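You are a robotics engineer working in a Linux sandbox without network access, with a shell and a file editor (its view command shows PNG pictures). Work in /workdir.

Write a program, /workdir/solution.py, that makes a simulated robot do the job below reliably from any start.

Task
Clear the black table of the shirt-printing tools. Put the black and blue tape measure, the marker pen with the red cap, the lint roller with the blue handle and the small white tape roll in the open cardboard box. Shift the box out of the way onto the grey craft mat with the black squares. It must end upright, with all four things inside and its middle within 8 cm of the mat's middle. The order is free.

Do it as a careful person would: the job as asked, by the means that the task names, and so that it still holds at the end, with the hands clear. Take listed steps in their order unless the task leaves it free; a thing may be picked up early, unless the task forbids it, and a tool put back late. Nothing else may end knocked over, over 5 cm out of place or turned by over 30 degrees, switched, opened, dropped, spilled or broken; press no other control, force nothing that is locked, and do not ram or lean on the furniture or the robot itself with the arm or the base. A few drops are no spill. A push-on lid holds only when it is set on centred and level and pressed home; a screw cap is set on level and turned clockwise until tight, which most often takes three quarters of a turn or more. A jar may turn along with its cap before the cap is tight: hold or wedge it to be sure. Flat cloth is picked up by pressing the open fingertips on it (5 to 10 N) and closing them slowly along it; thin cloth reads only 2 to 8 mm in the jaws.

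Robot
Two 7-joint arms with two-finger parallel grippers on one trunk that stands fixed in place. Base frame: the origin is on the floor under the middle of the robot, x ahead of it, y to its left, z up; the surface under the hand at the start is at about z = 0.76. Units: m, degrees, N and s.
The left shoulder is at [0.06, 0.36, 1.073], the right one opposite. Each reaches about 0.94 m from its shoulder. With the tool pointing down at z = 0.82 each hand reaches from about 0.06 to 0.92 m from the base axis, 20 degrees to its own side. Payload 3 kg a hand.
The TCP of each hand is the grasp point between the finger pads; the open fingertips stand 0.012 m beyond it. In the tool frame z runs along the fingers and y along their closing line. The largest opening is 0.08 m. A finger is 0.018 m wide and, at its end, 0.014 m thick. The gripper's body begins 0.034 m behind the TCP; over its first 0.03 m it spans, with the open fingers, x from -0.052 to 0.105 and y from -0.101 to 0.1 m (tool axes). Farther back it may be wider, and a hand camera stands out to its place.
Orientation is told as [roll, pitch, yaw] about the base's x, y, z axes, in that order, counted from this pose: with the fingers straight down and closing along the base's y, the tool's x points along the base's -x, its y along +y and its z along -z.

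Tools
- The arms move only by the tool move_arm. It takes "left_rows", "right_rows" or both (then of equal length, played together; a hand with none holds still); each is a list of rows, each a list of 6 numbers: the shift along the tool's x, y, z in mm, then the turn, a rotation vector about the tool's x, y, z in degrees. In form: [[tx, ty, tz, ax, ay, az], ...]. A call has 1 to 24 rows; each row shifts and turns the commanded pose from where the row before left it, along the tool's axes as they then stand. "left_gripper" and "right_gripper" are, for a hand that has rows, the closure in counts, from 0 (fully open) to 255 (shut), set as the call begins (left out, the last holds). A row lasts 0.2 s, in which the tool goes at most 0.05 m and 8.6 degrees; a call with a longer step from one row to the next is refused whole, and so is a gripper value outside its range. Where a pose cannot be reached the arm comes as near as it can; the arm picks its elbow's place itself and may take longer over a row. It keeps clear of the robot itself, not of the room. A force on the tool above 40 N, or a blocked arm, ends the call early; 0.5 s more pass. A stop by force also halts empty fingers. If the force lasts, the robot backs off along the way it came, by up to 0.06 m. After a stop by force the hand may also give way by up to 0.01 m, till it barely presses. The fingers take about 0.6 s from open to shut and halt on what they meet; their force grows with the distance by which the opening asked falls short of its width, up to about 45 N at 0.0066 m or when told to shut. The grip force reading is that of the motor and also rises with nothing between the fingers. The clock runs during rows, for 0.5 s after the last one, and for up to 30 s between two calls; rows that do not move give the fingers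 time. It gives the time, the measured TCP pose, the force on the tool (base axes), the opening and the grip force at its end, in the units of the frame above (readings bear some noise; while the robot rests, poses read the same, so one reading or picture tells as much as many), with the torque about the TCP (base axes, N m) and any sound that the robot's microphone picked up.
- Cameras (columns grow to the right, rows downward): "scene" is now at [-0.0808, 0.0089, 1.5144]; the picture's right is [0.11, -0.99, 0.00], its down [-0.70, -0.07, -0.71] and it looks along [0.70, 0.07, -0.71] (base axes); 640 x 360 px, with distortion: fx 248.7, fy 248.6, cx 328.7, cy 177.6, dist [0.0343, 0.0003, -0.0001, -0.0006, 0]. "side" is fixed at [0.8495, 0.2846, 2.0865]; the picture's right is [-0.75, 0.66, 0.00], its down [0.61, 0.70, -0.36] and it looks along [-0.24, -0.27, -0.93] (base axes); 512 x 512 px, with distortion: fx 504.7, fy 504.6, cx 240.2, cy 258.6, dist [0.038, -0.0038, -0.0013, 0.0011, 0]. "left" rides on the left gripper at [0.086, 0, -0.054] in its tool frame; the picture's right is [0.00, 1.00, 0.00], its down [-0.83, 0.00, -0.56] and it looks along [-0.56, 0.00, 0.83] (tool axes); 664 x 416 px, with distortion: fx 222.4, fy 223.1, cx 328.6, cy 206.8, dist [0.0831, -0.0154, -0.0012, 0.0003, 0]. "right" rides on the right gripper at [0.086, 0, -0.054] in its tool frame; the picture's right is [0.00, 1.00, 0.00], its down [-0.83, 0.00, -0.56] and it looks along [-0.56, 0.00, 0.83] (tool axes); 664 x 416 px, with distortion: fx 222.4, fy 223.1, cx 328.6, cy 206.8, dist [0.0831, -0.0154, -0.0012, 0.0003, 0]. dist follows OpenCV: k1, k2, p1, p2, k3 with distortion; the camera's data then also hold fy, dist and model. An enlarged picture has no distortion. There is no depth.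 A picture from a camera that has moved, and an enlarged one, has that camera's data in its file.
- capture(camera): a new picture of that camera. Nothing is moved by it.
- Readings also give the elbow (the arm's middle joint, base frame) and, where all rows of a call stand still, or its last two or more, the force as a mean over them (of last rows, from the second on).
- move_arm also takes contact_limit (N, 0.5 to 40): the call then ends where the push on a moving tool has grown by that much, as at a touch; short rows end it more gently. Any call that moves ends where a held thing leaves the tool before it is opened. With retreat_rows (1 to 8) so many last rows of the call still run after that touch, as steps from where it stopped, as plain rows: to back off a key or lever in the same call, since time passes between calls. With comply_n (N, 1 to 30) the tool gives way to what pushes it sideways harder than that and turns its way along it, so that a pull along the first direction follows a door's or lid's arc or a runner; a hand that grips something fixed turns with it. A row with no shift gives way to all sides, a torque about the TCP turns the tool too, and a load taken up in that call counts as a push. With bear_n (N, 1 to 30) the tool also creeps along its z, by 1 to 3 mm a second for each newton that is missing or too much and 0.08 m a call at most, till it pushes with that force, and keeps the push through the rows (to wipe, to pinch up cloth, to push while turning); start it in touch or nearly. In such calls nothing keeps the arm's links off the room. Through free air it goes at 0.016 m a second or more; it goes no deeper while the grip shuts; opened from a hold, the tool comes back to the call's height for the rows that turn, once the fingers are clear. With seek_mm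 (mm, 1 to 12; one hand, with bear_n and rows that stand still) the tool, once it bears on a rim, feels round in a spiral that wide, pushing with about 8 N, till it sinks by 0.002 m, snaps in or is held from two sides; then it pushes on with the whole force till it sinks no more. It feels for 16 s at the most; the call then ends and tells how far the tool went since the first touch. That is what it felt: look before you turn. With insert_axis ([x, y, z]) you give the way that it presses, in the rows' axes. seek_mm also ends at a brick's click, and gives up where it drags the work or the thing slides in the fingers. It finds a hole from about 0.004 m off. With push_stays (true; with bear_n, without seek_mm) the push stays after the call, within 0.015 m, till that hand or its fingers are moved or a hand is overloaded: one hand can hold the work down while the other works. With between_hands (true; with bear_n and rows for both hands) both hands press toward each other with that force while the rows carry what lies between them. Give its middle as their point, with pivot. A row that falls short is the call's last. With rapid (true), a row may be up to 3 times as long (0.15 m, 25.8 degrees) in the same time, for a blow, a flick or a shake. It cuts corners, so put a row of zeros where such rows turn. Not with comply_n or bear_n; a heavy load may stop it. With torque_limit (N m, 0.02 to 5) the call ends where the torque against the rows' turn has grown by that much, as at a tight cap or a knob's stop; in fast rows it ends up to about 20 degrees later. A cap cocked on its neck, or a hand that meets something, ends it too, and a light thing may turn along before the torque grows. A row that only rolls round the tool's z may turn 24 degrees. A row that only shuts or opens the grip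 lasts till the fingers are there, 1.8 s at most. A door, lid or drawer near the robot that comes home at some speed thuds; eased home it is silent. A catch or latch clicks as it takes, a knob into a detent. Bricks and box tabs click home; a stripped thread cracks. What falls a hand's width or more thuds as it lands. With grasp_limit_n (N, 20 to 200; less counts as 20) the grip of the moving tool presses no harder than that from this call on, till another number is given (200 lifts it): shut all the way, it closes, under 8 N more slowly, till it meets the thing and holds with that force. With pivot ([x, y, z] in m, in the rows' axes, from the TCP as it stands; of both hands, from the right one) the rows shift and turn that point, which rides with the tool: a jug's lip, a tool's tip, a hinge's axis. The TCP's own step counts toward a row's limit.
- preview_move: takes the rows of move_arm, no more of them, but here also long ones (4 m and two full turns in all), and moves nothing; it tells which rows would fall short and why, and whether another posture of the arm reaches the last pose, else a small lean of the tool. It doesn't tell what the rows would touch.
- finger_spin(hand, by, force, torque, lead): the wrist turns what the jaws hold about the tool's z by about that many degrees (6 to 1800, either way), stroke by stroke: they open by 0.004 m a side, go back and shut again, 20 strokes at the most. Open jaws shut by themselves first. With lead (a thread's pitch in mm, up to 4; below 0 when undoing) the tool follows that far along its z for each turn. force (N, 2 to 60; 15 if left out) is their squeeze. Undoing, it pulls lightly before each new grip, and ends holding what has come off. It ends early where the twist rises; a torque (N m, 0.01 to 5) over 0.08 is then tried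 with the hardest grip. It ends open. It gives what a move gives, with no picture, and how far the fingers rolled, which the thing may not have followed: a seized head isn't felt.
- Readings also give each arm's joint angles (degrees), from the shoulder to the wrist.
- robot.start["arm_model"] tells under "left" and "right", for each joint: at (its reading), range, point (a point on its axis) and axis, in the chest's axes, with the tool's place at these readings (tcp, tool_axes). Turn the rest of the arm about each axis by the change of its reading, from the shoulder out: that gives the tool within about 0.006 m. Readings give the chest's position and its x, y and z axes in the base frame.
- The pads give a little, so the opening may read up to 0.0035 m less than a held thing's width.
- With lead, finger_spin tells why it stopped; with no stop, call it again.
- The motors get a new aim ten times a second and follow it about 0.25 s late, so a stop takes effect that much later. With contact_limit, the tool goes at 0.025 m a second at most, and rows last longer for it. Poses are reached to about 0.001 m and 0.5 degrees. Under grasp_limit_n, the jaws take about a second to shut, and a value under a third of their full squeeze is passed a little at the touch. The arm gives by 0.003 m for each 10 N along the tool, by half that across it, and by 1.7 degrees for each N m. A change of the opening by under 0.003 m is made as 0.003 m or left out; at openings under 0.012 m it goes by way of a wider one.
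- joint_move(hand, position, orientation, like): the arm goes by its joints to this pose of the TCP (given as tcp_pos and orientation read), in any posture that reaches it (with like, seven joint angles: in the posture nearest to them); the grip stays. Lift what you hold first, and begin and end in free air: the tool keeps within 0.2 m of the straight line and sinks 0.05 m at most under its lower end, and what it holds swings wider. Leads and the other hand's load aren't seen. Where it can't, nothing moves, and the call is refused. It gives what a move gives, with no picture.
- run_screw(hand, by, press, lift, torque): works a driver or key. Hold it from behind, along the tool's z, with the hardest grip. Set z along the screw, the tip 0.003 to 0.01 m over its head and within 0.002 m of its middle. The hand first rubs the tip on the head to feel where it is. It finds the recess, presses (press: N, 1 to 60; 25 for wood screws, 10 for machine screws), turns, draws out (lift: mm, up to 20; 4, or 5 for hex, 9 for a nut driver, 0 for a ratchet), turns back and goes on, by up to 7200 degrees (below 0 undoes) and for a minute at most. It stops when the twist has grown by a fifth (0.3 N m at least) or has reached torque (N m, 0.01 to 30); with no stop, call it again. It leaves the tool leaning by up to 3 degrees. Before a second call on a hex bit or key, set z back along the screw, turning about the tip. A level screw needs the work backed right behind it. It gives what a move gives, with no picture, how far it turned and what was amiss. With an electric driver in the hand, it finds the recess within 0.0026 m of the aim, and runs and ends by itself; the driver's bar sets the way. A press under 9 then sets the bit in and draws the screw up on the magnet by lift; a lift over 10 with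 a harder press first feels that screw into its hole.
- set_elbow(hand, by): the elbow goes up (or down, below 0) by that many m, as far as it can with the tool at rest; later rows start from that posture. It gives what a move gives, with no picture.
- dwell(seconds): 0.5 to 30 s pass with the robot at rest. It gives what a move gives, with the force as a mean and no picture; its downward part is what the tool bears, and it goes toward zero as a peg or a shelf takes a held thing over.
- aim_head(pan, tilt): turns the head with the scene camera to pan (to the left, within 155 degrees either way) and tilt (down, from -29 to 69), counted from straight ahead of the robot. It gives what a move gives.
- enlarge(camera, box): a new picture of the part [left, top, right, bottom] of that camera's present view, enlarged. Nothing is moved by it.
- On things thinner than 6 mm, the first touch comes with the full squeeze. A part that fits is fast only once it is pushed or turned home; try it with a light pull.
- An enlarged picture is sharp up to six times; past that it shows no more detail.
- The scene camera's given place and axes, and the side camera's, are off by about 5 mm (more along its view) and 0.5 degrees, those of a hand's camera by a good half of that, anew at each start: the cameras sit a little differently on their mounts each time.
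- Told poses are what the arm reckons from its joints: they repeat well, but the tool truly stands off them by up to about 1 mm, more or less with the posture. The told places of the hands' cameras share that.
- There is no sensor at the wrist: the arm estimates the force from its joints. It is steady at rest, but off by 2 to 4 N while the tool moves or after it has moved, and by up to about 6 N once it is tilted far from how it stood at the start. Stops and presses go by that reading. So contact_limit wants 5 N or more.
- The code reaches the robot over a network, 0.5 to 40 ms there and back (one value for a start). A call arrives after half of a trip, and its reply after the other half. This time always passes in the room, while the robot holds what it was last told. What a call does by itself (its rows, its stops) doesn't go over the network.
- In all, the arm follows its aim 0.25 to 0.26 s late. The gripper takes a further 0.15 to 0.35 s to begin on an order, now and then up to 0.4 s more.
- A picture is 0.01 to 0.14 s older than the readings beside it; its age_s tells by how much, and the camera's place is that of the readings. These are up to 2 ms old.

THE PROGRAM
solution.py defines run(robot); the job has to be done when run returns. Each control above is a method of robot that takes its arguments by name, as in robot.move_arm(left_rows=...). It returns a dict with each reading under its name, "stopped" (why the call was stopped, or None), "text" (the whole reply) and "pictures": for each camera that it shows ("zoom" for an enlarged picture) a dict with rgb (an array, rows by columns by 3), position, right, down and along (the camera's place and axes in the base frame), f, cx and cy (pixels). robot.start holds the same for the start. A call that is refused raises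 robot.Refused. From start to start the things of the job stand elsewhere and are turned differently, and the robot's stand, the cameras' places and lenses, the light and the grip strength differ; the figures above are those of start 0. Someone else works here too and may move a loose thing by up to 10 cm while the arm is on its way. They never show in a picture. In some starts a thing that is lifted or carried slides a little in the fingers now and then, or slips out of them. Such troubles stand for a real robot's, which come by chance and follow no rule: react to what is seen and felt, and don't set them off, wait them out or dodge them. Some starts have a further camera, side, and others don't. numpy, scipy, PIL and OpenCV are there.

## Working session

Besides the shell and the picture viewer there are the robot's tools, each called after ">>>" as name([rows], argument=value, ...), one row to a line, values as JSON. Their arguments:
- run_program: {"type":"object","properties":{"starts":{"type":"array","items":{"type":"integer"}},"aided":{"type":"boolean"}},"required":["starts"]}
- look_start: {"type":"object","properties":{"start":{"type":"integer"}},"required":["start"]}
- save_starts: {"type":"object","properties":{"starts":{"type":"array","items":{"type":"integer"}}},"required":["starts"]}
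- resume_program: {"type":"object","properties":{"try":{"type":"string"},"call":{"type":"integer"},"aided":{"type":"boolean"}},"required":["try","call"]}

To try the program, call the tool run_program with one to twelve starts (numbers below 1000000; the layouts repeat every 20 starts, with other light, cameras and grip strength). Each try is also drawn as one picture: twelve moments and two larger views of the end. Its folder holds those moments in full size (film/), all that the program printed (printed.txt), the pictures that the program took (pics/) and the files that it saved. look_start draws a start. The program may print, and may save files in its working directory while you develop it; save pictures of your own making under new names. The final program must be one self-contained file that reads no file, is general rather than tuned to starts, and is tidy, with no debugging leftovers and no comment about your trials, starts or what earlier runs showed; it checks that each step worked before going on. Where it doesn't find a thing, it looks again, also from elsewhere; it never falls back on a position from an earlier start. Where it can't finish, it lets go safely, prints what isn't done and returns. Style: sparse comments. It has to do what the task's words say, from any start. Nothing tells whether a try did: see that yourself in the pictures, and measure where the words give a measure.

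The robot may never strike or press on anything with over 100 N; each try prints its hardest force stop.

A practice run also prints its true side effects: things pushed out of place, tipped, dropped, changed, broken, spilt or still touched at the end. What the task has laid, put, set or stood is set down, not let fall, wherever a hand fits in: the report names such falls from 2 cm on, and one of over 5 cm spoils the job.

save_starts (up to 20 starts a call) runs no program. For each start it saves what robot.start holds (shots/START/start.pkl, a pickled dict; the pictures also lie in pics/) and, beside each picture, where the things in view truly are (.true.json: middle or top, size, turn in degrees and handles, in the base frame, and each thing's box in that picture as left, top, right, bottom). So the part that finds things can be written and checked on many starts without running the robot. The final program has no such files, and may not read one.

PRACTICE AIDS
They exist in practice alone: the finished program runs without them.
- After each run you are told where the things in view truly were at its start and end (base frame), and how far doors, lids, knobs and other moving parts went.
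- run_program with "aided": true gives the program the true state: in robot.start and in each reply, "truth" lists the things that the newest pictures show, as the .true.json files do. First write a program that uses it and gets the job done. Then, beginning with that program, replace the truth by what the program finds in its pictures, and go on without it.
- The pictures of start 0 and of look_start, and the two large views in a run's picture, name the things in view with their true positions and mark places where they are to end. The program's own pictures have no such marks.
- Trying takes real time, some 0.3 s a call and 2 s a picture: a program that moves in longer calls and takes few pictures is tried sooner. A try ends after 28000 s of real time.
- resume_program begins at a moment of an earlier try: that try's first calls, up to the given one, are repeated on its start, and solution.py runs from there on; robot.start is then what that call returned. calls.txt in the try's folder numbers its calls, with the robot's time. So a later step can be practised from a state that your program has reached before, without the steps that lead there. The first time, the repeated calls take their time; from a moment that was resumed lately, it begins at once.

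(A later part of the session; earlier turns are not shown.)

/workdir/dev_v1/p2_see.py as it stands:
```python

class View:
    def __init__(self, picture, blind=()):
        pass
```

```bash
cd /workdir && cat dev/p3_job.py
```

```text
# ---------------------------------------------------------------- arms

# The wrist may be this near to the shoulder and this far from it; beyond, the hand has to lean.
WRIST_SPAN = (0.235, 0.7)
LEANS = sorted((0.004 * abs(roll) + 0.0015 * abs(pitch), roll, pitch)
               for roll in range(-14, 15, 7) for pitch in range(-24, 37, 6))
USUAL_POSTURE = [0, -48, 0, 149, 0, 78, 0]
# The table ends at a wall to the left of the mat; higher up, a window sill juts out of it.
MAT_TO_WALL, SILL_DEPTH, SILL_Z = 0.6, 0.05, 0.93
Load = collections.namedtuple('Load', 'name pose width grasp')


class Arm:
    def __init__(self, robot, name, side):
        self.robot, self.name, self.side = robot, name, side
        self.shoulder = np.add(robot.start['arm_model'][name]['point'][0], robot.start['chest position'])
        self.home = np.array([0.36, 0.42 * side, 1.14])
        self.load = None
        self.camera_shift = np.zeros(3)
        self.wall = np.inf
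        self.read(robot.start)
        self.pos, self.angles = self.read_pos, self.read_angles

    def read(self, reply):
        self.read_pos = np.array(reply[self.name + '_tcp_pos'])
        self.read_angles = np.array(reply[self.name + '_orientation'])
        self.width = reply[self.name + '_grip_width']
        self.joints = reply[self.name + '_joint angles']

    @property
    def frame(self):
        return Pose(self.read_pos, rotation(*self.read_angles))

    def wrist_span(self, frame):
        x, y, z = frame.inverse().apply(self.shoulder)
        return np.hypot(np.hypot(x, y) - 0.088, z - 0.207)

    def past_wall(self, frame):
        _, y, z = frame.apply(np.outer([0.034, 0.1, 0.25], [0, 0, 1])).T
        return max(np.max(y + [0.115, 0.115, 0.08] + SILL_DEPTH * (z > SILL_Z)) - self.wall, 0)

    def reaches(self, frame, heights):
        clear_of_other_arm = self.side * frame.p[1] > -0.15 or frame.p[0] > 0.55
        return clear_of_other_arm and all(WRIST_SPAN[0] <= self.wrist_span(pose) <= WRIST_SPAN[1]
                                          and not self.past_wall(pose) for pose in map(frame.backed_to, heights))

    def within_reach(self, point, angles=(0, 0, 0)):
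        frame = Pose(point, rotation(*angles))
        outward = at_height(frame.p - self.shoulder, 0) / flat_distance(frame.p, self.shoulder)
        for _ in range(8):
            span = self.wrist_span(frame)
            frame.p += outward * (np.clip(span, *WRIST_SPAN) - span)
            frame.p[1] -= self.past_wall(frame)
        return frame.p

    def wrist_yaw(self, point, yaw):
        """The same yaw, counted as the wrist's range allows it at that point, or None."""
        middle = heading(point - self.shoulder) - 45 * self.side
        turn = wrap(yaw - middle)
        return middle + turn if abs(turn) < 145 else None

    def send(self, rows, **options):
        reply = self.robot.move_arm(**{self.name + '_rows': rows}, **options)
        # If the load has slipped out, the fingers need a moment to shut and show it.
        self.read(self.robot.dwell(seconds=0.6) if reply['stopped'] and self.load else reply)
        return not reply['stopped']

    def follow(self, path, length, angles, step, touch, opening):
        """Moves along path(0..1) and turns on the way; False if it was stopped or fell short."""
        angles = self.angles if angles is None else np.array(angles, float)
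        count = int(np.ceil(max(length / step, np.linalg.norm(angles - self.angles) / 7.5, 1)))
        points, turns = [path(k / count) for k in range(count + 1)], np.linspace(self.angles, angles, count + 1)
        axes = [rotation(*turn) @ TOOL_DOWN for turn in turns]
        rows = [np.r_[1000 * axes[k].T @ (points[k + 1] - points[k]),
                      Rotation.from_matrix(axes[k].T @ axes[k + 1]).as_rotvec(degrees=True)].tolist()
                for k in range(count)]
        options = {} if touch is None else {'contact_limit': touch}
        if opening is not None:
            options[self.name + '_gripper'] = self.counts(opening)
        for first in range(0, count, 24):
            last = min(first + 24, count)
            free = self.send(rows[first:last], **options)
            self.pos, self.angles = points[last], turns[last]
            lag = wrap(self.read_angles - self.angles)
            if not free or np.linalg.norm(self.read_pos - self.pos) > 0.005 or np.abs(lag).max() > 2.5:
                self.pos, self.angles = self.read_pos, self.angles + lag
                return False
        return True

    def move(self, goal, angles=None, step=0.04, touch=None, opening=None):
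        start, shift = self.pos, goal - self.pos
        return self.follow(lambda share: start + share * shift, np.linalg.norm(shift), angles, step, touch, opening)

    def to_height(self, z, **options):
        return self.move(Pose(self.pos, rotation(*self.angles)).backed_to(z).p, **options)

    def take_posture(self, point, angles, like):
        try:
            self.read(self.robot.joint_move(hand=self.name, position=point.tolist(),
                                            orientation=wrap(angles).tolist(), like=like))
        except self.robot.Refused:
            return False
        self.pos, self.angles = self.read_pos, angles + wrap(self.read_angles - angles)
        return True

    def untwist(self):
        """A twisted upper arm would go on to swing the elbow out towards the wall."""
        _, shoulder, twist, elbow, _, wrist, roll = self.joints
        if abs(twist) > 32:
            bearing = -self.side * heading(self.pos - self.shoulder)
            self.take_posture(self.pos, self.angles, [bearing, shoulder, 0, elbow, 0, wrist, roll])

    def swing(self, goal, angles, opening):
        if self.pos[2] < TRAVEL_Z - 0.02 and not self.to_height(TRAVEL_Z, step=0.03):
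            return False
        self.untwist()
        start, end = [np.array([np.hypot(x, y), np.arctan2(y, x), z])
                      for x, y, z in (self.pos - self.shoulder, self.within_reach(goal, angles) - self.shoulder)]

        def arc(share):
            radius, bearing, z = start + share * (end - start)
            return self.shoulder + [radius * np.cos(bearing), radius * np.sin(bearing), z]

        length = np.linalg.norm((end - start) * [1, max(start[0], end[0]), 1])
        return self.follow(arc, length, angles, 0.04, None, opening)

    def travel(self, goal, angles, opening=None):
        """As swing; an arm that falls short is brought into its usual posture and tries once more."""
        if self.swing(goal, angles, opening):
            return True
        if (self.load and not self.still_holds()) or self.pos[2] < TRAVEL_Z - 0.02:
            return False
        return self.take_posture(self.home, np.zeros(3), USUAL_POSTURE) and self.swing(goal, angles, opening)

    @staticmethod
    def counts(opening):
        return int(round(255 * np.clip(1 - opening / FULL_OPENING, 0, 1)))

    def grip(self, opening):
        self.send([[0.0] * 6], **{self.name + '_gripper': self.counts(opening)})
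        if self.width < min(opening, FULL_OPENING) - 0.004:
            self.send([[0.0] * 6] * 3)

    def still_holds(self):
        if self.load and self.width < self.load.width / 2:
            self.load = None
        return self.load is not None

    def park(self):
        if np.linalg.norm(self.pos - self.home) > 0.02:
            self.travel(self.home, (0, 0, 0))

    def put_back(self):
        """Sets the load down where it was taken from; it is held on to if it does not get down there."""
        grasp = self.load.grasp
        if self.travel(grasp.frame.backed_to(TRAVEL_Z).p, grasp.angles):
            self.move(grasp.frame.p, step=0.005, touch=8)
            if self.pos[2] < grasp.frame.p[2] + 0.02:
                self.grip(grasp.opening)
                self.load = None


# ---------------------------------------------------------------- the job

ROLLER_ANGLE = 46.5
# The hand's angle to the box and its share of the play, across and along, at each thing's usual place.
USUAL_PLACE = {RING: (-30, (1, 1)), MARKER: (0, (1, -1)), ROLLER: (-ROLLER_ANGLE, (0, 1)), MEASURE: (180, (-1, -1))}
# The flat things are then pushed to the box's ends, from the first share to the second.
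SWEEP = {RING: ((-1, -1), (1, 1)), MARKER: ((-1, 1), (-1, -1))}
NEAR_TABLE = [(0.365, 0.26), (0.365, -0.24)]
WHOLE_TABLE = [(0.33, 0.0), (0.6, 0.45), (0.33, 0.5), (0.33, -0.48), (0.8, 0.3), (0.6, -0.3)]
BOX_GRIP_DEPTH = 0.027
BOX_LIFT = 0.035


class Job:
    def __init__(self, robot):
        self.robot = robot
        self.left, self.right = self.arms = Arm(robot, 'left', 1), Arm(robot, 'right', -1)
        self.mat = self.box = None
        self.loose = {}
        self.packed = {}
        self.failed = collections.defaultdict(list)

    def use(self, arm):
        for other in self.arms:
            if other is not arm:
                other.park()
        return arm

    def free_arm_for(self, point):
        free = [arm for arm in self.arms if not arm.still_holds()]
        return self.use(min(free, key=lambda arm: flat_distance(point, arm.shoulder) - 0.06 * arm.side))

    # ---- looking

    def look(self, arm):
        return View(self.robot.capture(camera=arm.name)['pictures'][arm.name], arm)

    def look_over(self, point, facing_robot=False):
        arm = self.free_arm_for(point)
        angles = (0, 25, 0)
        if facing_robot or point[0] > 0.55:
            angles = (0, 14, arm.side * max(-180, arm.side * heading(point - arm.shoulder[:2]) - 185))
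        arm.travel(at_height(point, 1.17) - rotation(*angles) @ CAMERA_IN_HAND, angles, opening=FULL_OPENING)
        return self.look(arm)

    def note_things(self, view, names):
        """Takes in where this view shows the named things; gives the names of those that it shows."""
        expected = {**self.loose, **{name: self.box @ local for name, local in self.packed.items()}}
        seen = {name: pose for name, pose in see_things(view, self.box, expected).items() if name in names}
        for name, pose in seen.items():
            local = self.box.inverse() @ pose
            if np.all(np.abs(local.p[:2]) < BOX_INNER) and pose.p[2] < RIM:
                self.packed[name] = local
                self.loose.pop(name, None)
            else:
                self.loose[name] = pose
                self.packed.pop(name, None)
        return set(seen)

    def missing(self, names=ORDER):
        return [name for name in names if name not in self.loose and name not in self.packed]

    def unpacked(self):
        return [name for name in ORDER if name not in self.packed]

    def survey(self, points=NEAR_TABLE):
        for point in points:
            self.note_things(self.look_over(point), ORDER)

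    def search(self, names=ORDER):
        beside = [(-0.2, 0), (0, 0), (0, 0.22), (0, -0.22), (0.15, 0), (0.05, 0.08), (-0.05, -0.08)]
        for point in [self.box.p[:2] + offset for offset in beside] + NEAR_TABLE + WHOLE_TABLE:
            if self.missing(names):
                self.note_things(self.look_over(point), self.unpacked())

    def find_mat(self):
        for arm, position, yaw in ((self.left, (0.62, 0.14, 1.15), 0), (self.right, (0.6, -0.1, 1.2), 20),
                                   (self.left, (0.55, 0.35, 1.25), -20)):
            self.use(arm).travel(position, (0, 0, yaw), opening=FULL_OPENING)
            view = self.look(arm)
            self.box = self.box or see_box(view, None, same_lean=False)
            mat = see_mat(view, self.box)
            if mat is not None:
                self.mat = mat
                self.left.wall = min(self.left.wall, mat[1] + MAT_TO_WALL)
                return
        if self.mat is None:
            raise GiveUp('the mat was not found')

    def find_box(self):
        nearby = [self.box.p[:2] + offset for offset in ((0, 0), (-0.03, 0.06), (-0.03, -0.06))] if self.box else []
        for point in nearby + [(0.5, 0.1), (0.7, 0.1)] + NEAR_TABLE + WHOLE_TABLE:
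            for _ in range(3):
                view = self.look_over(point, facing_robot=True)
                box = see_box(view, self.box, same_lean=False)
                if box is None:
                    break
                self.box = box
                if flat_distance(box.p, point) < 0.04:
                    return view
                point = box.p[:2]
        raise GiveUp('the box was not found')

    def adjust_camera(self, arm):
        """Sights the box from opposite sides; the two places differ by twice the camera's offset on its mount."""
        sighted = []
        for yaw in sorted((0, -180 * arm.side), key=lambda yaw: abs(yaw - arm.angles[2])):
            point = at_height(self.box.p, BOX_VIEW_Z) + rotation(yaw=yaw) @ [0.027, 0, 0]
            if not self.use(arm).travel(point, (0, 0, yaw), opening=FULL_OPENING):
                return
            sighted.append(see_box(self.look(arm), self.box))
        if all(sighted) and flat_distance(sighted[0].p, sighted[1].p) < 0.022:
            shift = at_height(sighted[0].p - sighted[1].p, 0) / 2
            arm.camera_shift = arm.camera_shift + arm.frame.R.T @ shift
            self.box = Pose(sighted[1].p + shift, sighted[1].R)

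    # ---- shifting the box

    def obstacles(self, but=None):
        return [columns(name, pose) for name, pose in self.loose.items() if name != but]

    def box_route(self, start, end):
        """The way points of the box's middle, a short step apart, and how high it has to be carried."""
        def way_by(corner):
            return np.vstack([np.linspace(a, b, int(flat_distance(a, b) / 0.06) + 2)[1:]
                              for a, b in ((start, corner), (corner, end))])

        tall = [thing for thing in self.obstacles() if thing[:, 2].max() > TABLE + BOX_LIFT - 0.01]
        least = min(gap_beside_box(start, tall) - 0.002, 0.015)
        for corner in ((start + end) / 2, np.array([end[0], start[1]]), np.array([start[0], end[1]])):
            way = np.vstack([np.linspace(start, corner, 10), np.linspace(corner, end, 10)])
            if min(gap_beside_box(point, tall) for point in way) >= least:
                return way_by(corner), BOX_LIFT
        return way_by((start + end) / 2), np.vstack(tall)[:, 2].max() - TABLE + 0.02

    def take_box(self, arm, by_touch):
        for z in (TRAVEL_Z, RIM + 0.03):
            tcp = self.box.apply([-BOX_WALL[0] - 0.001, 0, BOX_HEIGHT - BOX_GRIP_DEPTH])
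            angles = (0, 0, self.box.yaw - 90 * arm.side)
            above = arm.within_reach(at_height(tcp, z + tcp[2] + BOX_GRIP_DEPTH - RIM))
            if not (arm.travel if z == TRAVEL_Z else arm.move)(above, angles, opening=0.07):
                return False
        box = self.box if by_touch else see_box(self.look(arm), self.box)
        if box is None or flat_distance(box.p, self.box.p) > 0.025:
            return False
        if not arm.move(tcp, step=0.004, touch=8):
            if arm.pos[2] > tcp[2] + 0.015:
                return False
            arm.to_height(arm.pos[2] + 0.004)
< truncated lines 314-335 >
...           arm.grip(0.07)
            view = self.find_box()
            if flat_distance(self.box.p, goal) < (tolerance if tries < 3 else 0.055):
                return view
        raise GiveUp('the box could not be shifted')

    def loading_spot(self, names, least_shift=0.0):
        """The clear place for the box, near the mat's edge, at which most of these things can be loaded."""
        usual = np.array([self.mat[0] - MAT_HALF[0] - 0.04, 0.02])
        offsets = sorted(itertools.product(np.arange(-2, 5) * 0.04, np.arange(-4, 7) * 0.04), key=np.linalg.norm)
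        best = (), None
        for spot in usual + np.array(offsets):
            box = Pose.level(at_height(spot, TABLE), 0)
            if (spot[1] < self.mat[1] - 0.27 or gap_beside_box(spot, self.obstacles()) < 0.025
                    or not any(self.can_load(arm, box) for arm in self.arms)
                    or flat_distance(spot, self.box.p) < least_shift):
                continue
            loadable = tuple(any(grasp.gap > 0.008 for grasp in self.grasps(name, box, [])) for name in names)
            if best[1] is None or loadable > best[0]:
                best = loadable, spot
            if all(loadable):
                break
        if best[1] is None:
            raise GiveUp('there is no room for the box')
        return best[1]

    # ---- picking up

    @staticmethod
    def can_load(arm, box):
        return flat_distance(box.p, arm.shoulder) < 0.745

    def grasps(self, name, box, others, arms=None):
        pose, obstacles = self.loose[name], [box_columns(box)]
        for arm in [arm for arm in arms or self.arms if self.can_load(arm, box)]:
            for hold, (spare, dearer) in itertools.product(holds(name, pose), ((0.03, 0), (0.014, 0.02))):
                yaw = arm.wrist_yaw(pose.p, hold.yaw)
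                if yaw is None:
                    continue
                opening = min(hold.width + spare, FULL_OPENING)
                hand, point = hand_columns(opening), Pose.level(pose.p, yaw).apply([hold.ahead, 0, 0])
                for lean_cost, roll, pitch in LEANS:
                    frame = Pose(point, rotation(roll, pitch, yaw))
                    lowest = (frame.apply(hand[:, :3])[:, 2] - hand[:, 3] * np.sin(np.radians(frame.tilt))).min()
                    up = max(hold.up, TABLE + 0.002 - lowest)
                    frame = frame.backed_to(point[2] + up)
                    if up < hold.up + 0.006 and arm.reaches(frame, np.linspace(frame.p[2], TRAVEL_Z, 7)):
                        gap = min(clearance(hand, frame.backed_to(z), obstacles) for z in (frame.p[2], RIM - 0.05))
                        if gap > 0.002:
                            gap = min(gap, clearance(hand, frame, others), 0.012)
                            cost = hold.cost + dearer + lean_cost + 5 * (up - hold.up) - 8 * gap
                            yield Grasp(arm, frame, (roll, pitch, yaw), hold.width, opening, gap, cost)
                        break

    def plan_grasp(self, name, ready_arm=None):
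        """The best grasp, or None; an arm that is ready over the thing turns as little as it can."""
        def cost(grasp):
            arm, yaw = grasp.arm, grasp.angles[2]
            turn = abs(yaw - arm.angles[2]) / 2e3 if ready_arm else abs(yaw + 30 * arm.side) / 2e4
            across = max(0, 0.1 - arm.side * grasp.frame.p[1]) - 0.08 * arm.side
            repeats = sum(old.arm is arm and flat_distance(old.frame.p, grasp.frame.p) < 0.01
                          and abs(old.angles[2] - yaw) < 20 for old in self.failed[name])
            return grasp.cost + turn + 0.5 * across + 0.04 * repeats

        grasps = self.grasps(name, self.box, self.obstacles(but=name), ready_arm and [ready_arm])
        return min(grasps, key=cost, default=None)

    def sight_grasp(self, arm, name):
        """Looks afresh at the thing under the hand and plans anew; None if it is gone or hemmed in."""
        if name not in self.note_things(self.look(arm), list(self.loose)):
            del self.loose[name]
        return self.plan_grasp(name, arm) if name in self.loose else None

    def pick(self, name, grasp):
        arm = self.use(grasp.arm)
        if not arm.camera_shift.any():
            self.adjust_camera(arm)
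        # Seen from the side, a thing shows more of itself than from straight above.
        sides = grasp.frame.backed_to(TRAVEL_Z).apply([[0, -0.08, 0], [0, 0.08, 0]])
        aside = min(sides, key=lambda point: abs(flat_distance(point, arm.shoulder) - 0.5))
        arm.travel(at_height(aside, TRAVEL_Z), grasp.angles, opening=FULL_OPENING)
        grasp = self.sight_grasp(arm, name)
        if grasp is None:
            return False
        hover = grasp.frame.p[2] + 0.07
        if not (arm.travel(grasp.frame.backed_to(TRAVEL_Z).p, grasp.angles, opening=grasp.opening)
                and arm.to_height(hover, step=0.03)):
            return False
        planned_for, fresh = self.loose[name], self.sight_grasp(arm, name)
        if fresh is None:
            return False
        if flat_distance(fresh.frame.p, grasp.frame.p) < 0.025 and np.abs(fresh.angles - arm.angles).max() < 20:
            grasp = fresh
        elif flat_distance(planned_for.p, self.loose[name].p) < 0.008:
            self.loose[name] = planned_for
        else:
            return False
        if not arm.move(grasp.frame.backed_to(hover).p, grasp.angles, opening=grasp.opening):
            return False
        if not arm.move(grasp.frame.p, step=0.005, touch=10):
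            if arm.pos[2] > grasp.frame.p[2] + 0.004:
                return False
            arm.to_height(arm.pos[2] + 0.003)
        in_hand = Pose(arm.read_pos, rotation(0, *arm.read_angles[1:])).inverse() @ self.loose[name]
        in_hand.p[1] = 0
        arm.grip(0)
        if abs(arm.width - grasp.width) > 0.007:
            arm.grip(grasp.opening)
            return False
        del self.loose[name]
        arm.load = Load(name, in_hand, arm.width, grasp)
        self.lift(arm)
        return True

    def lift(self, arm):
        """Raises the load on a slant towards the box, so that it is not held high at the table's edge."""
        moving = np.vstack([hand_columns(arm.width), columns(arm.load.name, arm.load.pose, -1)])
        obstacles, frame = self.obstacles() + [box_columns(self.box)], arm.frame
        towards = at_height(self.box.p - frame.p, 0) / flat_distance(self.box.p, frame.p)
        for aside in (0.15, 0.11, 0.07, 0.03, 0):
            top = frame.backed_to(TRAVEL_Z).p + aside * towards
            way = [Pose(point, frame.R) for point in np.linspace(frame.p, top, 11)[1:]]
            if arm.wrist_yaw(top, frame.yaw) is not None and all(
                    clearance(moving, pose, obstacles) > 0.012 and arm.reaches(pose, pose.p[2:]) for pose in way):
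                break
        arm.move(top, step=0.025)

    # ---- packing

    def in_box(self, xy, z):
        return at_height(self.box.apply(at_height(xy, 0)), z)

    def plan_place(self, arm, blocked):
        name = arm.load.name
        load = columns(name, arm.load.pose, -1)
        moving = np.vstack([hand_columns(arm.load.width + 0.008), load])
        z = FLOOR - TABLE - min(load[:, 2].min(), -0.012)
        obstacles = [columns(other, pose) for other, pose in self.packed.items()]
        angles = (-ROLLER_ANGLE, ROLLER_ANGLE) if name == ROLLER else (-30, -15, 0, 15, 30)
        best = -np.inf, None
        for angle in (angle + flip for angle in angles for flip in (0, 180)):
            room, yaw = Room(moving, angle), arm.wrist_yaw(self.box.p, self.box.yaw + angle)
            if yaw is None or room.play.min() < -0.002:
                continue
            for share in itertools.product((-1, 0, 1), repeat=2):
                spot = at_height(room.spot(share), z)
                if not (arm.reaches(Pose.level(self.in_box(spot, 0), 0), [FLOOR, RIM - 0.05])
                        and arm.reaches(Pose.level(self.in_box(room.middle, 0), 0), [RIM + 0.06])):
                    continue
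                usual = (angle, share) == USUAL_PLACE[name]
                frame = Pose.level(spot, angle)
                worth = min(clearance(moving, frame, obstacles), 0.008) - propped_height(moving, frame, obstacles)
                worth += 0.008 * usual + 0.1 * min(room.play.min(), 0.008) - 0.01 * blocked.count(angle)
                if worth > best[0]:
                    best = worth, Place(angle, yaw, room, spot, usual)
        return best[1]

    def lower_into_box(self, arm, place, tries):
        """Brings the load down on the floor of the box, or after some tries on what lies there already."""
        middle, angles = place.room.middle, (0, 0, place.yaw)
        if arm.load.name == ROLLER:
            # The roller passes the rim more lengthwise than the hand behind it can.
            entry = (0, 0, place.yaw + np.sign(wrap(place.angle, 180)) * 12)
            if not (arm.move(self.in_box(middle, RIM + 0.06), entry)
                    and arm.to_height(RIM - 0.022, step=0.005, touch=8)):
                return False
        if not arm.move(self.in_box(middle, min(arm.pos[2], RIM + 0.07)), angles):
            return False
        if not arm.to_height(RIM - 0.05, step=0.005, touch=8):
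            if arm.pos[2] > RIM - 0.01 or not arm.still_holds():
                return False
            arm.to_height(arm.pos[2] + 0.007)
        if not arm.move(self.in_box(place.spot, arm.pos[2]), step=0.01):
            return False
        # A load that was taken aslant meets the floor early and is then pressed level.
        rest = FLOOR + arm.load.grasp.frame.p[2] - TABLE
        if not arm.to_height(rest, step=0.004, touch=8) and arm.pos[2] > rest + 0.008 and arm.still_holds():
            arm.to_height(rest, step=0.002, touch=8)
        return arm.pos[2] < min(rest + 0.03 + 0.008 * tries, RIM - 0.042)

    def sweep(self, arm, angle, start, end):
        """Pushes a flat thing to the box's end with the back of a finger, to leave the middle free."""
        room = Room(hand_columns(0), angle)
        over, low = FLOOR + 0.04, FLOOR + 0.0165
        if arm.to_height(over) and arm.move(self.in_box(room.spot(start), over), step=0.01, opening=0):
            arm.grip(0)
            if (arm.to_height(low, step=0.004, touch=8)
                    and arm.move(self.in_box(room.spot(end), low), step=0.005, touch=12)):
                arm.grip(0.07)

    def set_down(self, arm, place, tries):
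        name = arm.load.name
        if self.lower_into_box(arm, place, tries) and arm.still_holds():
            self.packed[name] = self.box.inverse() @ arm.frame @ arm.load.pose
            arm.grip(arm.load.width + 0.012)
            arm.load = None
            if place.usual and name in SWEEP:
                self.sweep(arm, place.angle, *SWEEP[name])
        if arm.pos[2] < RIM - 0.045:
            arm.to_height(RIM - 0.05, step=0.015)
            arm.move(self.in_box(place.room.middle, RIM - 0.05), step=0.01)
        arm.to_height(TRAVEL_Z, step=0.025)

    def stow(self, arm):
        blocked = []
        for tries in range(7):
            if not arm.still_holds():
                break
            place = self.plan_place(arm, blocked)
            if place is None:
                self.bring_box(self.loading_spot([]), 0.03)
                continue
            over = self.in_box(place.room.middle, BOX_VIEW_Z)
            if not (self.use(arm).travel(over, (0, 0, place.yaw)) and arm.still_holds()):
                continue
            box = see_box(self.look(arm), self.box) or (self.box if tries > 1 else None)
            if box is None or flat_distance(box.p, self.box.p) > 0.02:
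                self.find_box()
                continue
            self.box = box
            place = self.plan_place(arm, blocked) or place
            self.set_down(arm, place, len(blocked))
            blocked.append(place.angle)
        if arm.still_holds():
            self.use(arm).put_back()
        if arm.still_holds():
            raise GiveUp('a thing could not be set down')
        arm.travel(at_height(arm.pos, BOX_VIEW_Z), (0, 0, arm.angles[2]), opening=FULL_OPENING)
        view = self.look(arm)
        self.box = see_box(view, self.box) or self.box
        self.note_things(view, ORDER)

    def load_next(self):
        """One step towards an empty table; False if none is left to take."""
        names = sorted(self.loose, key=lambda name: (len(self.failed[name]) // 3, ORDER.index(name)))
        for least_gap in (-0.001, -np.inf):
            for name in names:
                grasp = self.plan_grasp(name)
                if grasp is None:
                    spot = self.loading_spot([name] + [other for other in names if other != name], least_shift=0.03)
                    if any(self.grasps(name, Pose.level(at_height(spot, TABLE), 0), [])):
                        self.bring_box(spot, 0.02)
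                        return True
                elif grasp.gap > least_gap:
                    if self.pick(name, grasp):
                        self.stow(grasp.arm)
                    else:
                        self.failed[name].append(grasp)
                    return True
        return False

    def pack(self):
        for _ in range(2):
            for _ in range(30):
                self.search()
                if not self.load_next():
                    break
            if not self.missing():
                return
            # What is still missing may be hidden by the box.
            self.bring_box(self.loading_spot([], least_shift=0.15), 0.05)

    def deliver(self):
        self.find_mat()
        self.find_box()
        for _ in range(3):
            view = self.bring_box(self.mat, 0.05)
            mat = see_mat(view, self.box)
            if mat is None or flat_distance(self.box.p, mat) < 0.06:
                return view
            self.mat = mat
        raise GiveUp('the box did not get to the middle of the mat')

    def do(self):
        self.find_mat()
        self.find_box()
        self.survey()
        # The tall things could be in the box's way; the flat ones may lie under it.
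        self.search([ROLLER, MEASURE])
        for _ in range(2):
            spot = self.loading_spot([name for name in ORDER if name in self.loose])
            self.note_things(self.bring_box(spot, 0.03), ORDER)
            self.pack()
            if len(self.note_things(self.deliver(), ORDER)) < len(ORDER):
                self.survey([spot] + NEAR_TABLE)
            if not self.loose:
                return

    def let_go(self):
        for arm in self.arms:
            if arm.still_holds():
                self.use(arm).put_back()
            arm.park()


def run(robot):
    job = Job(robot)
    try:
        job.do()
    except (GiveUp, robot.Refused) as reason:
        print('Not done: the box is not on the mat;', reason)
    for name in job.unpacked():
        print('Not done: the', name, 'is not in the box')
    job.let_go()
```

```bash
cd /workdir && sed -n 300,345p dev/p3_job.py; echo ------; cat dev/t_lean.py; echo -----; cat /tmp/r.py; echo ----; cat /tmp/v.py; echo ----; cat dev/t_box2.py; echo; cat dev/data.py; cat dev/hook_log.py
```

```text
    def take_box(self, arm, by_touch):
        for z in (TRAVEL_Z, RIM + 0.03):
            tcp = self.box.apply([-BOX_WALL[0] - 0.001, 0, BOX_HEIGHT - BOX_GRIP_DEPTH])
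            angles = (0, 0, self.box.yaw - 90 * arm.side)
            above = arm.within_reach(at_height(tcp, z + tcp[2] + BOX_GRIP_DEPTH - RIM))
            if not (arm.travel if z == TRAVEL_Z else arm.move)(above, angles, opening=0.07):
                return False
        box = self.box if by_touch else see_box(self.look(arm), self.box)
        if box is None or flat_distance(box.p, self.box.p) > 0.025:
            return False
        if not arm.move(tcp, step=0.004, touch=8):
            if arm.pos[2] > tcp[2] + 0.015:
                return False
            arm.to_height(arm.pos[2] + 0.004)
        arm.grip(0)
        return 0.006 < arm.width < 0.022

    def carry_box(self, arm, goal):
        """Lifts the gripped box and sets it down square at the goal, or sooner if it slides in the fingers."""
        firm, to_wall = arm.width - 0.004, np.array([-BOX_WALL[0] - 0.004, 0])
        way, lift = self.box_route(self.box.p[:2], goal)
        rest = RIM - BOX_GRIP_DEPTH + 0.001
        going = arm.to_height(rest + lift, step=0.01)
        for point in way:
            tcp = arm.within_reach(at_height(point + to_wall, rest + lift))
            going = going and arm.width > firm and arm.move(tcp, (0, 0, -90 * arm.side), step=0.02)
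        if arm.width > 0.003:
            arm.to_height(rest, step=0.003, touch=8)
        self.box = Pose.level(at_height(arm.pos[:2] - to_wall, TABLE), 0)

    def bring_box(self, goal, tolerance):
        for tries in range(10):
            arm = self.free_arm_for(self.box.p)
            if self.take_box(arm, by_touch=tries > 1):
                self.carry_box(arm, goal)
            arm.grip(0.07)
            view = self.find_box()
            if flat_distance(self.box.p, goal) < (tolerance if tries < 3 else 0.055):
                return view
        raise GiveUp('the box could not be shifted')

    def loading_spot(self, names, least_shift=0.0):
        """The clear place for the box, near the mat's edge, at which most of these things can be loaded."""
        usual = np.array([self.mat[0] - MAT_HALF[0] - 0.04, 0.02])
        offsets = sorted(itertools.product(np.arange(-2, 5) * 0.04, np.arange(-4, 7) * 0.04), key=np.linalg.norm)
        best = (), None
------
import sys; sys.path.insert(0,'/workdir/dev')
import os; os.environ['OMP_NUM_THREADS']=os.environ['OPENBLAS_NUM_THREADS']='1'
from data import *
import pickle,multiprocessing as mp
cv2.setNumThreads(1)
S=module()
def fits(v,exp):
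    S.see_box(v,exp,False); card=S.SCORES['card'][0]
    red, green, blue = np.moveaxis(np.sqrt(cv2.GaussianBlur(v.rgb, (3, 3), 0.6) + 10), 2, 0)
    warmth = red - blue - np.percentile((red - blue)[v.clear], 25)
    starts=S.box_guesses(v,warmth)+([(*exp.p[:2],exp.yaw)] if exp else [])
    a=max((S.fit_box(v,card,(*s,0,0,0)) for s in starts),key=lambda f:f[0])
    b=max((S.fit_box(v,card,(*s,0),(0,0)) for s in starts+[a[1][:3]]),key=lambda f:f[0])
    return a,b
def one(e):
    T=true_box(S,e)
    if T is None: return None
    a,b=fits(view_of(S,e),e['box'] and S.Pose(e['box'][0],np.array(e['box'][1])))
    d=lambda f:float(np.linalg.norm((S.box_pose(*f[1][:3],0,*f[1][4:]).apply([0,0,.16])-T.apply([0,0,.16]))[:2])*1000)
    return dict(id=e['id'],tilt=e['truth']['open cardboard box']['tilt'],a=a,b=b,da=d(a),db=d(b))
if __name__=='__main__':
    L=[e for p in sys.argv[1:] for e in shots(p) if e['who'].startswith(('look_over<find_box',))]
    with mp.Pool(2) as p: R=[r for r in p.map(one,L,chunksize=4) if r]
    pickle.dump(R,open('/tmp/lean.pkl','wb'))
-----
import pickle,numpy as np
np.set_printoptions(precision=3,suppress=True,linewidth=200)
R=[r for r in pickle.load(open('/tmp/lean.pkl','rb')) if max(r['a'][0],r['b'][0])>0.65]
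for lab,G in (('leaning',[r for r in R if r['tilt']>2]),('level',[r for r in R if r['tilt']<=2])):
    print(lab,len(G)); P=[0,2,10,50,90,98,100]
    for k,f in dict(truetilt=lambda r:r['tilt'],sa=lambda r:r['a'][0],sb=lambda r:r['b'][0],tilt=lambda r:np.hypot(*r['a'][1][4:]),roll=lambda r:r['a'][1][4],rise_a=lambda r:r['a'][1][3],rise_b=lambda r:r['b'][1][3],da=lambda r:r['da'],db=lambda r:r['db']).items(): print('  ',k,np.percentile([f(r) for r in G],P))
    print([(r['id'],round(r['a'][0],2),round(r['b'][0],2),np.round(r['a'][1][3:],3).tolist()) for r in G if (np.hypot(*r['a'][1][4:])<4.5 if lab=='leaning' else np.hypot(*r['a'][1][4:])>3)])
----
import sys; sys.path.insert(0,'/workdir/dev')
from data import *
S=module()
run='/workdir/runs/026_start211'
pics=[p for p in sorted(glob.glob(run+'/pics/*.png'),key=lambda p:int(os.path.basename(p).split('_')[0])) if not os.path.basename(p).startswith('000_')]
def view(p,width):
    d=picture(p); r,dn,al=[np.array(d[k]) for k in('right','down','along')]
    x=-0.83*dn-0.56*al; z=-0.56*dn+0.83*al; x/=np.linalg.norm(x); z/=np.linalg.norm(z)
    R=np.column_stack([x,r,z])@S.TOOL_DOWN
    tcp=np.array(d['position'])-R@S.CAMERA_IN_HAND
    d={k:(np.array(v) if k in('position','right','down','along') else v) for k,v in d.items()}
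    return S.View(d,types.SimpleNamespace(width=width,frame=S.Pose(tcp,R),load=None,camera_shift=np.zeros(3))),tcp
exp=S.box_pose(0.622,0.049,2); out=[]
for k,p in list(enumerate(pics))[33:44]:
    v,tcp=view(p,0.07); low=tcp[2]<0.97
    B=S.see_box(v,exp,low); exp=exp if low else (B or exp); card,P=S.SCORES['card']; print(k,tcp.round(3),round(S.SCORES['tilted'][0],2),np.round(S.SCORES['tilted'][1],3))
    if k in (34,35,36):
        im=np.uint8(255*(np.clip(v.rgb[:,:,::-1],0,255)/255)**0.7).copy()
        b=cv2.cvtColor(np.uint8(np.clip(card[...,0]*90+60,0,255)),cv2.COLOR_GRAY2BGR)
        pts,nrm,aims,steps=S.box_edges(v,card,P,v.pixels_for(0.005,S.at_height(P.p,S.RIM))+2)
        for a,s,q in zip(aims,steps,v.project(P.apply(pts))):
            cv2.circle(b,tuple(np.int32(a)),1,(0,255,0) if s>0.3 else (0,0,255),-1); cv2.circle(im,tuple(np.int32(q)),1,(255,0,255),-1)
        out.append(cv2.resize(np.hstack([im,b]),None,fx=0.9,fy=0.9))
cv2.imwrite('pics/m.png',np.vstack(out))
----
import sys; sys.path.insert(0,'/workdir/dev')
import os; os.environ['OMP_NUM_THREADS']=os.environ['OPENBLAS_NUM_THREADS']='1'
from data import *
import pickle,time,multiprocessing as mp
cv2.setNumThreads(1)
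S=module()
import inspect
src=inspect.getsource(S.see_box)
old="brown = np.minimum(red - blue - np.percentile((red - blue)[view.clear], 25), 1.6)"
V=eval(open('/tmp/variants.txt').read())
F={}
for k,reps in V.items():
    s=src
    for a,b in reps:
        a=a or old; assert a in s,a; s=s.replace(a,b)
    g=dict(S.__dict__); exec(s,g); F[k]=g['see_box']
def one(e):
    v=view_of(S,e); T=true_box(S,e); prior=None
    if T is None: return None
    if e['box'] and e['who'].split('<')[0] in('take_box','stow','adjust_camera'): prior=S.Pose(e['box'][0],np.array(e['box'][1]))
    who=e['who'].split('<')[0]+(' '+e['load'][0][:4] if e['load'] and e['who'].startswith('stow') else '')
    out=dict(id=e['id'],who=who)
    for k,f in F.items():
        f(v,prior or (e['box'] and S.Pose(e['box'][0],np.array(e['box'][1]))),bool(prior)); sc,B=S.SCORES['box']
        out[k]=(float(sc),float(np.linalg.norm((B.apply([0,0,.08])-T.apply([0,0,.08]))[:2])*1000),abs(S.wrap(B.yaw-T.yaw,180)))
    return out
if __name__=='__main__':
    L=[e for p in sys.argv[2:] for e in shots(p) if e['who'].startswith(('take_box','stow','adjust','look_over<find_box','find_mat'))][::int(sys.argv[1])]
    print(len(L))
    with mp.Pool(2) as p: R=[r for r in p.map(one,L,chunksize=4) if r]
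    pickle.dump(R,open('/tmp/box2.pkl','wb')); np.set_printoptions(precision=2,suppress=True,linewidth=200)
    for w in sorted({r['who'] for r in R}):
        G=[r for r in R if r['who']==w]; print(w,len(G))
        for k in F:
            A=np.array([r[k] for r in G]); ok=(A[:,0]>0.65)&(A[:,1]<15)
            print('   %-8s ok %d false %d'%(k,ok.sum(),((A[:,0]>0.65)&~ok).sum()),'score',np.percentile(A[A[:,1]<15,0],[0,3,10,50]),'d',np.percentile(A[ok,1],[50,90,100]),'yaw %.1f'%np.percentile(A[ok,2],95))

import json,glob,os,cv2,numpy as np,types,sys
def module(extra=''):
    src=''.join(open('/workdir/dev/'+f).read() for f in ('p1_geo.py','p2_see.py','p3_job.py'))+extra
    open('/tmp/sol_mod%d.py'%os.getpid(),'w').write(src); sys.path.insert(0,'/tmp')
    import importlib; return importlib.import_module('sol_mod%d'%os.getpid())
def picture(png):
    d=json.load(open(png[:-4]+'.json')); d['rgb']=cv2.imread(png)[:,:,::-1].copy(); return d
def shots(pattern='runs/0*_start*'):
    for run in sorted(glob.glob('/workdir/'+pattern)):
        if not os.path.exists(run+'/log.json'): continue
        log=json.load(open(run+'/log.json'))
        pics=[p for p in sorted(glob.glob(run+'/pics/*.png'),key=lambda p:int(os.path.basename(p).split('_')[0])) if not os.path.basename(p).startswith('000_')]
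        for i,(e,p) in enumerate(zip(log,pics)):
            e['png']=p; e['id']=run.split('/')[-1].replace('_start','s')+'#%d'%i; e.setdefault('who','old'); yield e
def arm_of(S,e):
    a=types.SimpleNamespace(width=e['width'],frame=S.Pose(e['tcp'],S.rotation(*e['rpy'])),load=None,camera_shift=np.array(e.get('shift',[0,0,0.])),name=e['hand'])
    if e['load'] and e['width']>0.008: a.load=types.SimpleNamespace(name=e['load'][0],pose=S.Pose(e['load'][1],np.array(e['load'][2])))
    return a
def view_of(S,e): return S.View(picture(e['png']),arm_of(S,e))
def true_box(S,e):
    t=e['truth'].get('open cardboard box')
    if not t: return None
    R=S.rotation(pitch=t['tilt'] if t['tilt']>1 else -0.6*t['tilt'],yaw=S.wrap(t['yaw']+90,180))
    return S.Pose(np.array(t['centre'])+R@[0.003,0.002,-0.08],R)
def true_pose(S,e,n):
    t=e['truth'].get(n)
    if not t or 'yaw' not in t: return None
    R=S.rotation(yaw=t['yaw']); h=t['foot_top_z'][1]-t['foot_top_z'][0]
    if n==S.MEASURE and h<0.05: R=R@S.rotation(roll=90)
    if n==S.RING and h>0.04: R=R@S.rotation(roll=90)
    return S.Pose(t['centre'],R)
def box_hull(S,box):
    return box.apply(np.vstack([S.outline(S.BOX_RIM,S.BOX_HEIGHT,1),S.outline(S.BOX_WALL,0,1),S.outline(S.BOX_RIM+0.014,0.065,1)]))


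# ======== dev hooks: logging
import json, inspect
LOG=[]
def _who():
    return '<'.join([f.function for f in inspect.stack()[2:8] if f.function not in('move','to_height','travel','follow','look','_look','send','run','do')][:2])
_tp=Arm.take_posture
def take_posture(self,*a):
    q=self.joints; r=_tp(self,*a); LOGF.write(f"   posture {self.name} {r} {[round(x) for x in q]} -> {[round(x) for x in self.joints]} load {self.load and self.load.name}\n"); return r
Arm.take_posture=take_posture
def _pose(p): return None if p is None else [p.p.tolist(),p.R.tolist()]
def _look(self, arm):
    r=self.robot.capture(camera=arm.name)
    T={t['name']:t for t in r.get('truth',[]) if 'yaw' in t or t['name']=='sticky roll'}
    LOG.append(dict(who=_who(),hand=arm.name,tcp=arm.read_pos.tolist(),rpy=arm.read_angles.tolist(),width=arm.width,shift=arm.camera_shift.tolist(),box=_pose(self.box),
        loose={k:_pose(v) for k,v in self.loose.items()},packed={k:_pose(v) for k,v in self.packed.items()},
        load=arm.load and [arm.load.name,arm.load.pose.p.tolist(),arm.load.pose.R.tolist()],truth=T))
    json.dump(LOG,open('log.json','w'))
    LOGF.write(f"   look #{len(LOG)-1} {_who()}\n")
    v=View(r['pictures'][arm.name],arm); v.truth=T
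    return v
Job.look=_look
def send(self,rows,**o):
    reply=self.robot.move_arm(**{self.name+'_rows':rows},**o); self.read(self.robot.dwell(seconds=0.6) if reply['stopped'] and self.load else reply)
    who=_who(); short=[l[:150] for l in reply['text'].split('\n') if 'out of reach' in l or 'sound' in l]
    LOGF.write(f"{reply['clock']} {who} {self.name} {len(rows)} {o} {self.read_pos} {self.read_angles.tolist()} w={self.width} F={reply[self.name+'_wrist_force']} q={[round(x) for x in reply[self.name+'_joint angles']]} {(reply['stopped'] or '')[:90]} {short or ''}\n"); LOGF.flush()
    if (reply['stopped'] and not (who.startswith(('lower_into','carry_box')) and 'changed by' in reply['stopped'])) or short: print(reply['clock'],who,self.load and self.load.name,self.read_pos,self.width,(reply['stopped'] or '').split(': ',1)[-1][:28],short or '')
    return not reply['stopped']
Arm.send=send
LOGF=open('moves.txt','w')

_see_things,_see_box=see_things,see_box
def see_things(view,box,expected):
    seen=_see_things(view,box,expected); out=[]
    for n in ORDER:
        sc,P=SCORES[n]; t=view.truth.get(n); d=flat_distance(P.p,t['centre'])*1000 if P and t else -1
        out.append(f"{n[:6]} {sc:.2f}{'*' if n in seen else ''} d{d:.0f}")
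        if n in seen and view.truth and (d>20 or d<0): print('look',len(LOG)-1,'WRONG',out[-1])
    LOGF.write('      '+' | '.join(out)+'\n'); return seen
def see_box(view,expected,same_lean=True):
    b=_see_box(view,expected,same_lean); sc,P=SCORES['box']; t=view.truth.get('open cardboard box')
    d=((P.apply([-0.003,-0.002,0.08])-t['centre'])[:2]*1000).round(1) if t else None
    LOGF.write(f"      box {sc:.2f} {d} yaw {P.yaw:.1f} tilt {P.tilt:.1f} true {t and (t['yaw'],t['tilt'])}\n")
    if b is None or (t and np.linalg.norm(d)>13): print('look',len(LOG)-1,LOG[-1]['who'],'BOX',round(sc,2),d)
    return b
```

```bash
cd /workdir && diff keep/v4_clean.py <(cat dev/p1_geo.py dev/p2_see.py dev/p3_job.py | grep -v SCORES); nproc; free -g; ls runs | tail -40
```

```text
364c364
<         fits = [fit_box(view, card, (*start, 0), lean) for start in starts]
---
>         score, values = max(fit_box(view, card, (*start, 0), lean) for start in starts)
366,369c366,369
<         fits = [fit_box(view, card, (*start, 0, 0, 0)) for start in starts]
<     score, values = max(fits, key=lambda fit: fit[0])
<     if not same_lean and np.hypot(*values[4:]) < 4:
<         values = fit_box(view, card, values[:4], (0, 0))[1]
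---
>         score, values = max(fit_box(view, card, (*start, 0, 0, 0)) for start in starts)
>         level = max(fit_box(view, card, (*start, 0), (0, 0)) for start in starts + [values[:3]])
>         if level[0] > score - 0.1:
>             values = level[1]
796c796,797
<         raise GiveUp('the mat was not found')
---
>         if self.mat is None:
>             raise GiveUp('the mat was not found')
844c845
<     def take_box(self, arm):
---
>     def take_box(self, arm, by_touch):
851c852
<         box = see_box(self.look(arm), self.box)
---
>         box = self.box if by_touch else see_box(self.look(arm), self.box)
875c876
<         for _ in range(10):
---
>         for tries in range(10):
877c878
<             if self.take_box(arm):
---
>             if self.take_box(arm, by_touch=tries > 1):
881c882
<             if flat_distance(self.box.p, goal) < tolerance:
---
>             if flat_distance(self.box.p, goal) < (tolerance if tries < 3 else 0.055):
1084c1085
<         for _ in range(7):
---
>         for tries in range(7):
1094c1095
<             box = see_box(self.look(arm), self.box)
---
>             box = see_box(self.look(arm), self.box) or (self.box if tries > 1 else None)
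2
               total        used        free      shared  buff/cache   available
Mem:               3           0           3           0           0           3
Swap:              0           0           0
024_start91
024_start92
024_start93
024_start94
024_start95
024_start96
024_start97
024_start98
025_start200
025_start201
025_start202
025_start203
025_start204
025_start205
025_start206
025_start207
025_start208
025_start209
026_start210
026_start211
026_start212
026_start213
026_start214
026_start215
026_start216
026_start217
026_start218
026_start219
027_start100
027_start101
027_start106
027_start109
027_start111
027_start112
027_start114
027_start115
027_start116
027_start117
027_start118
027_start211
```

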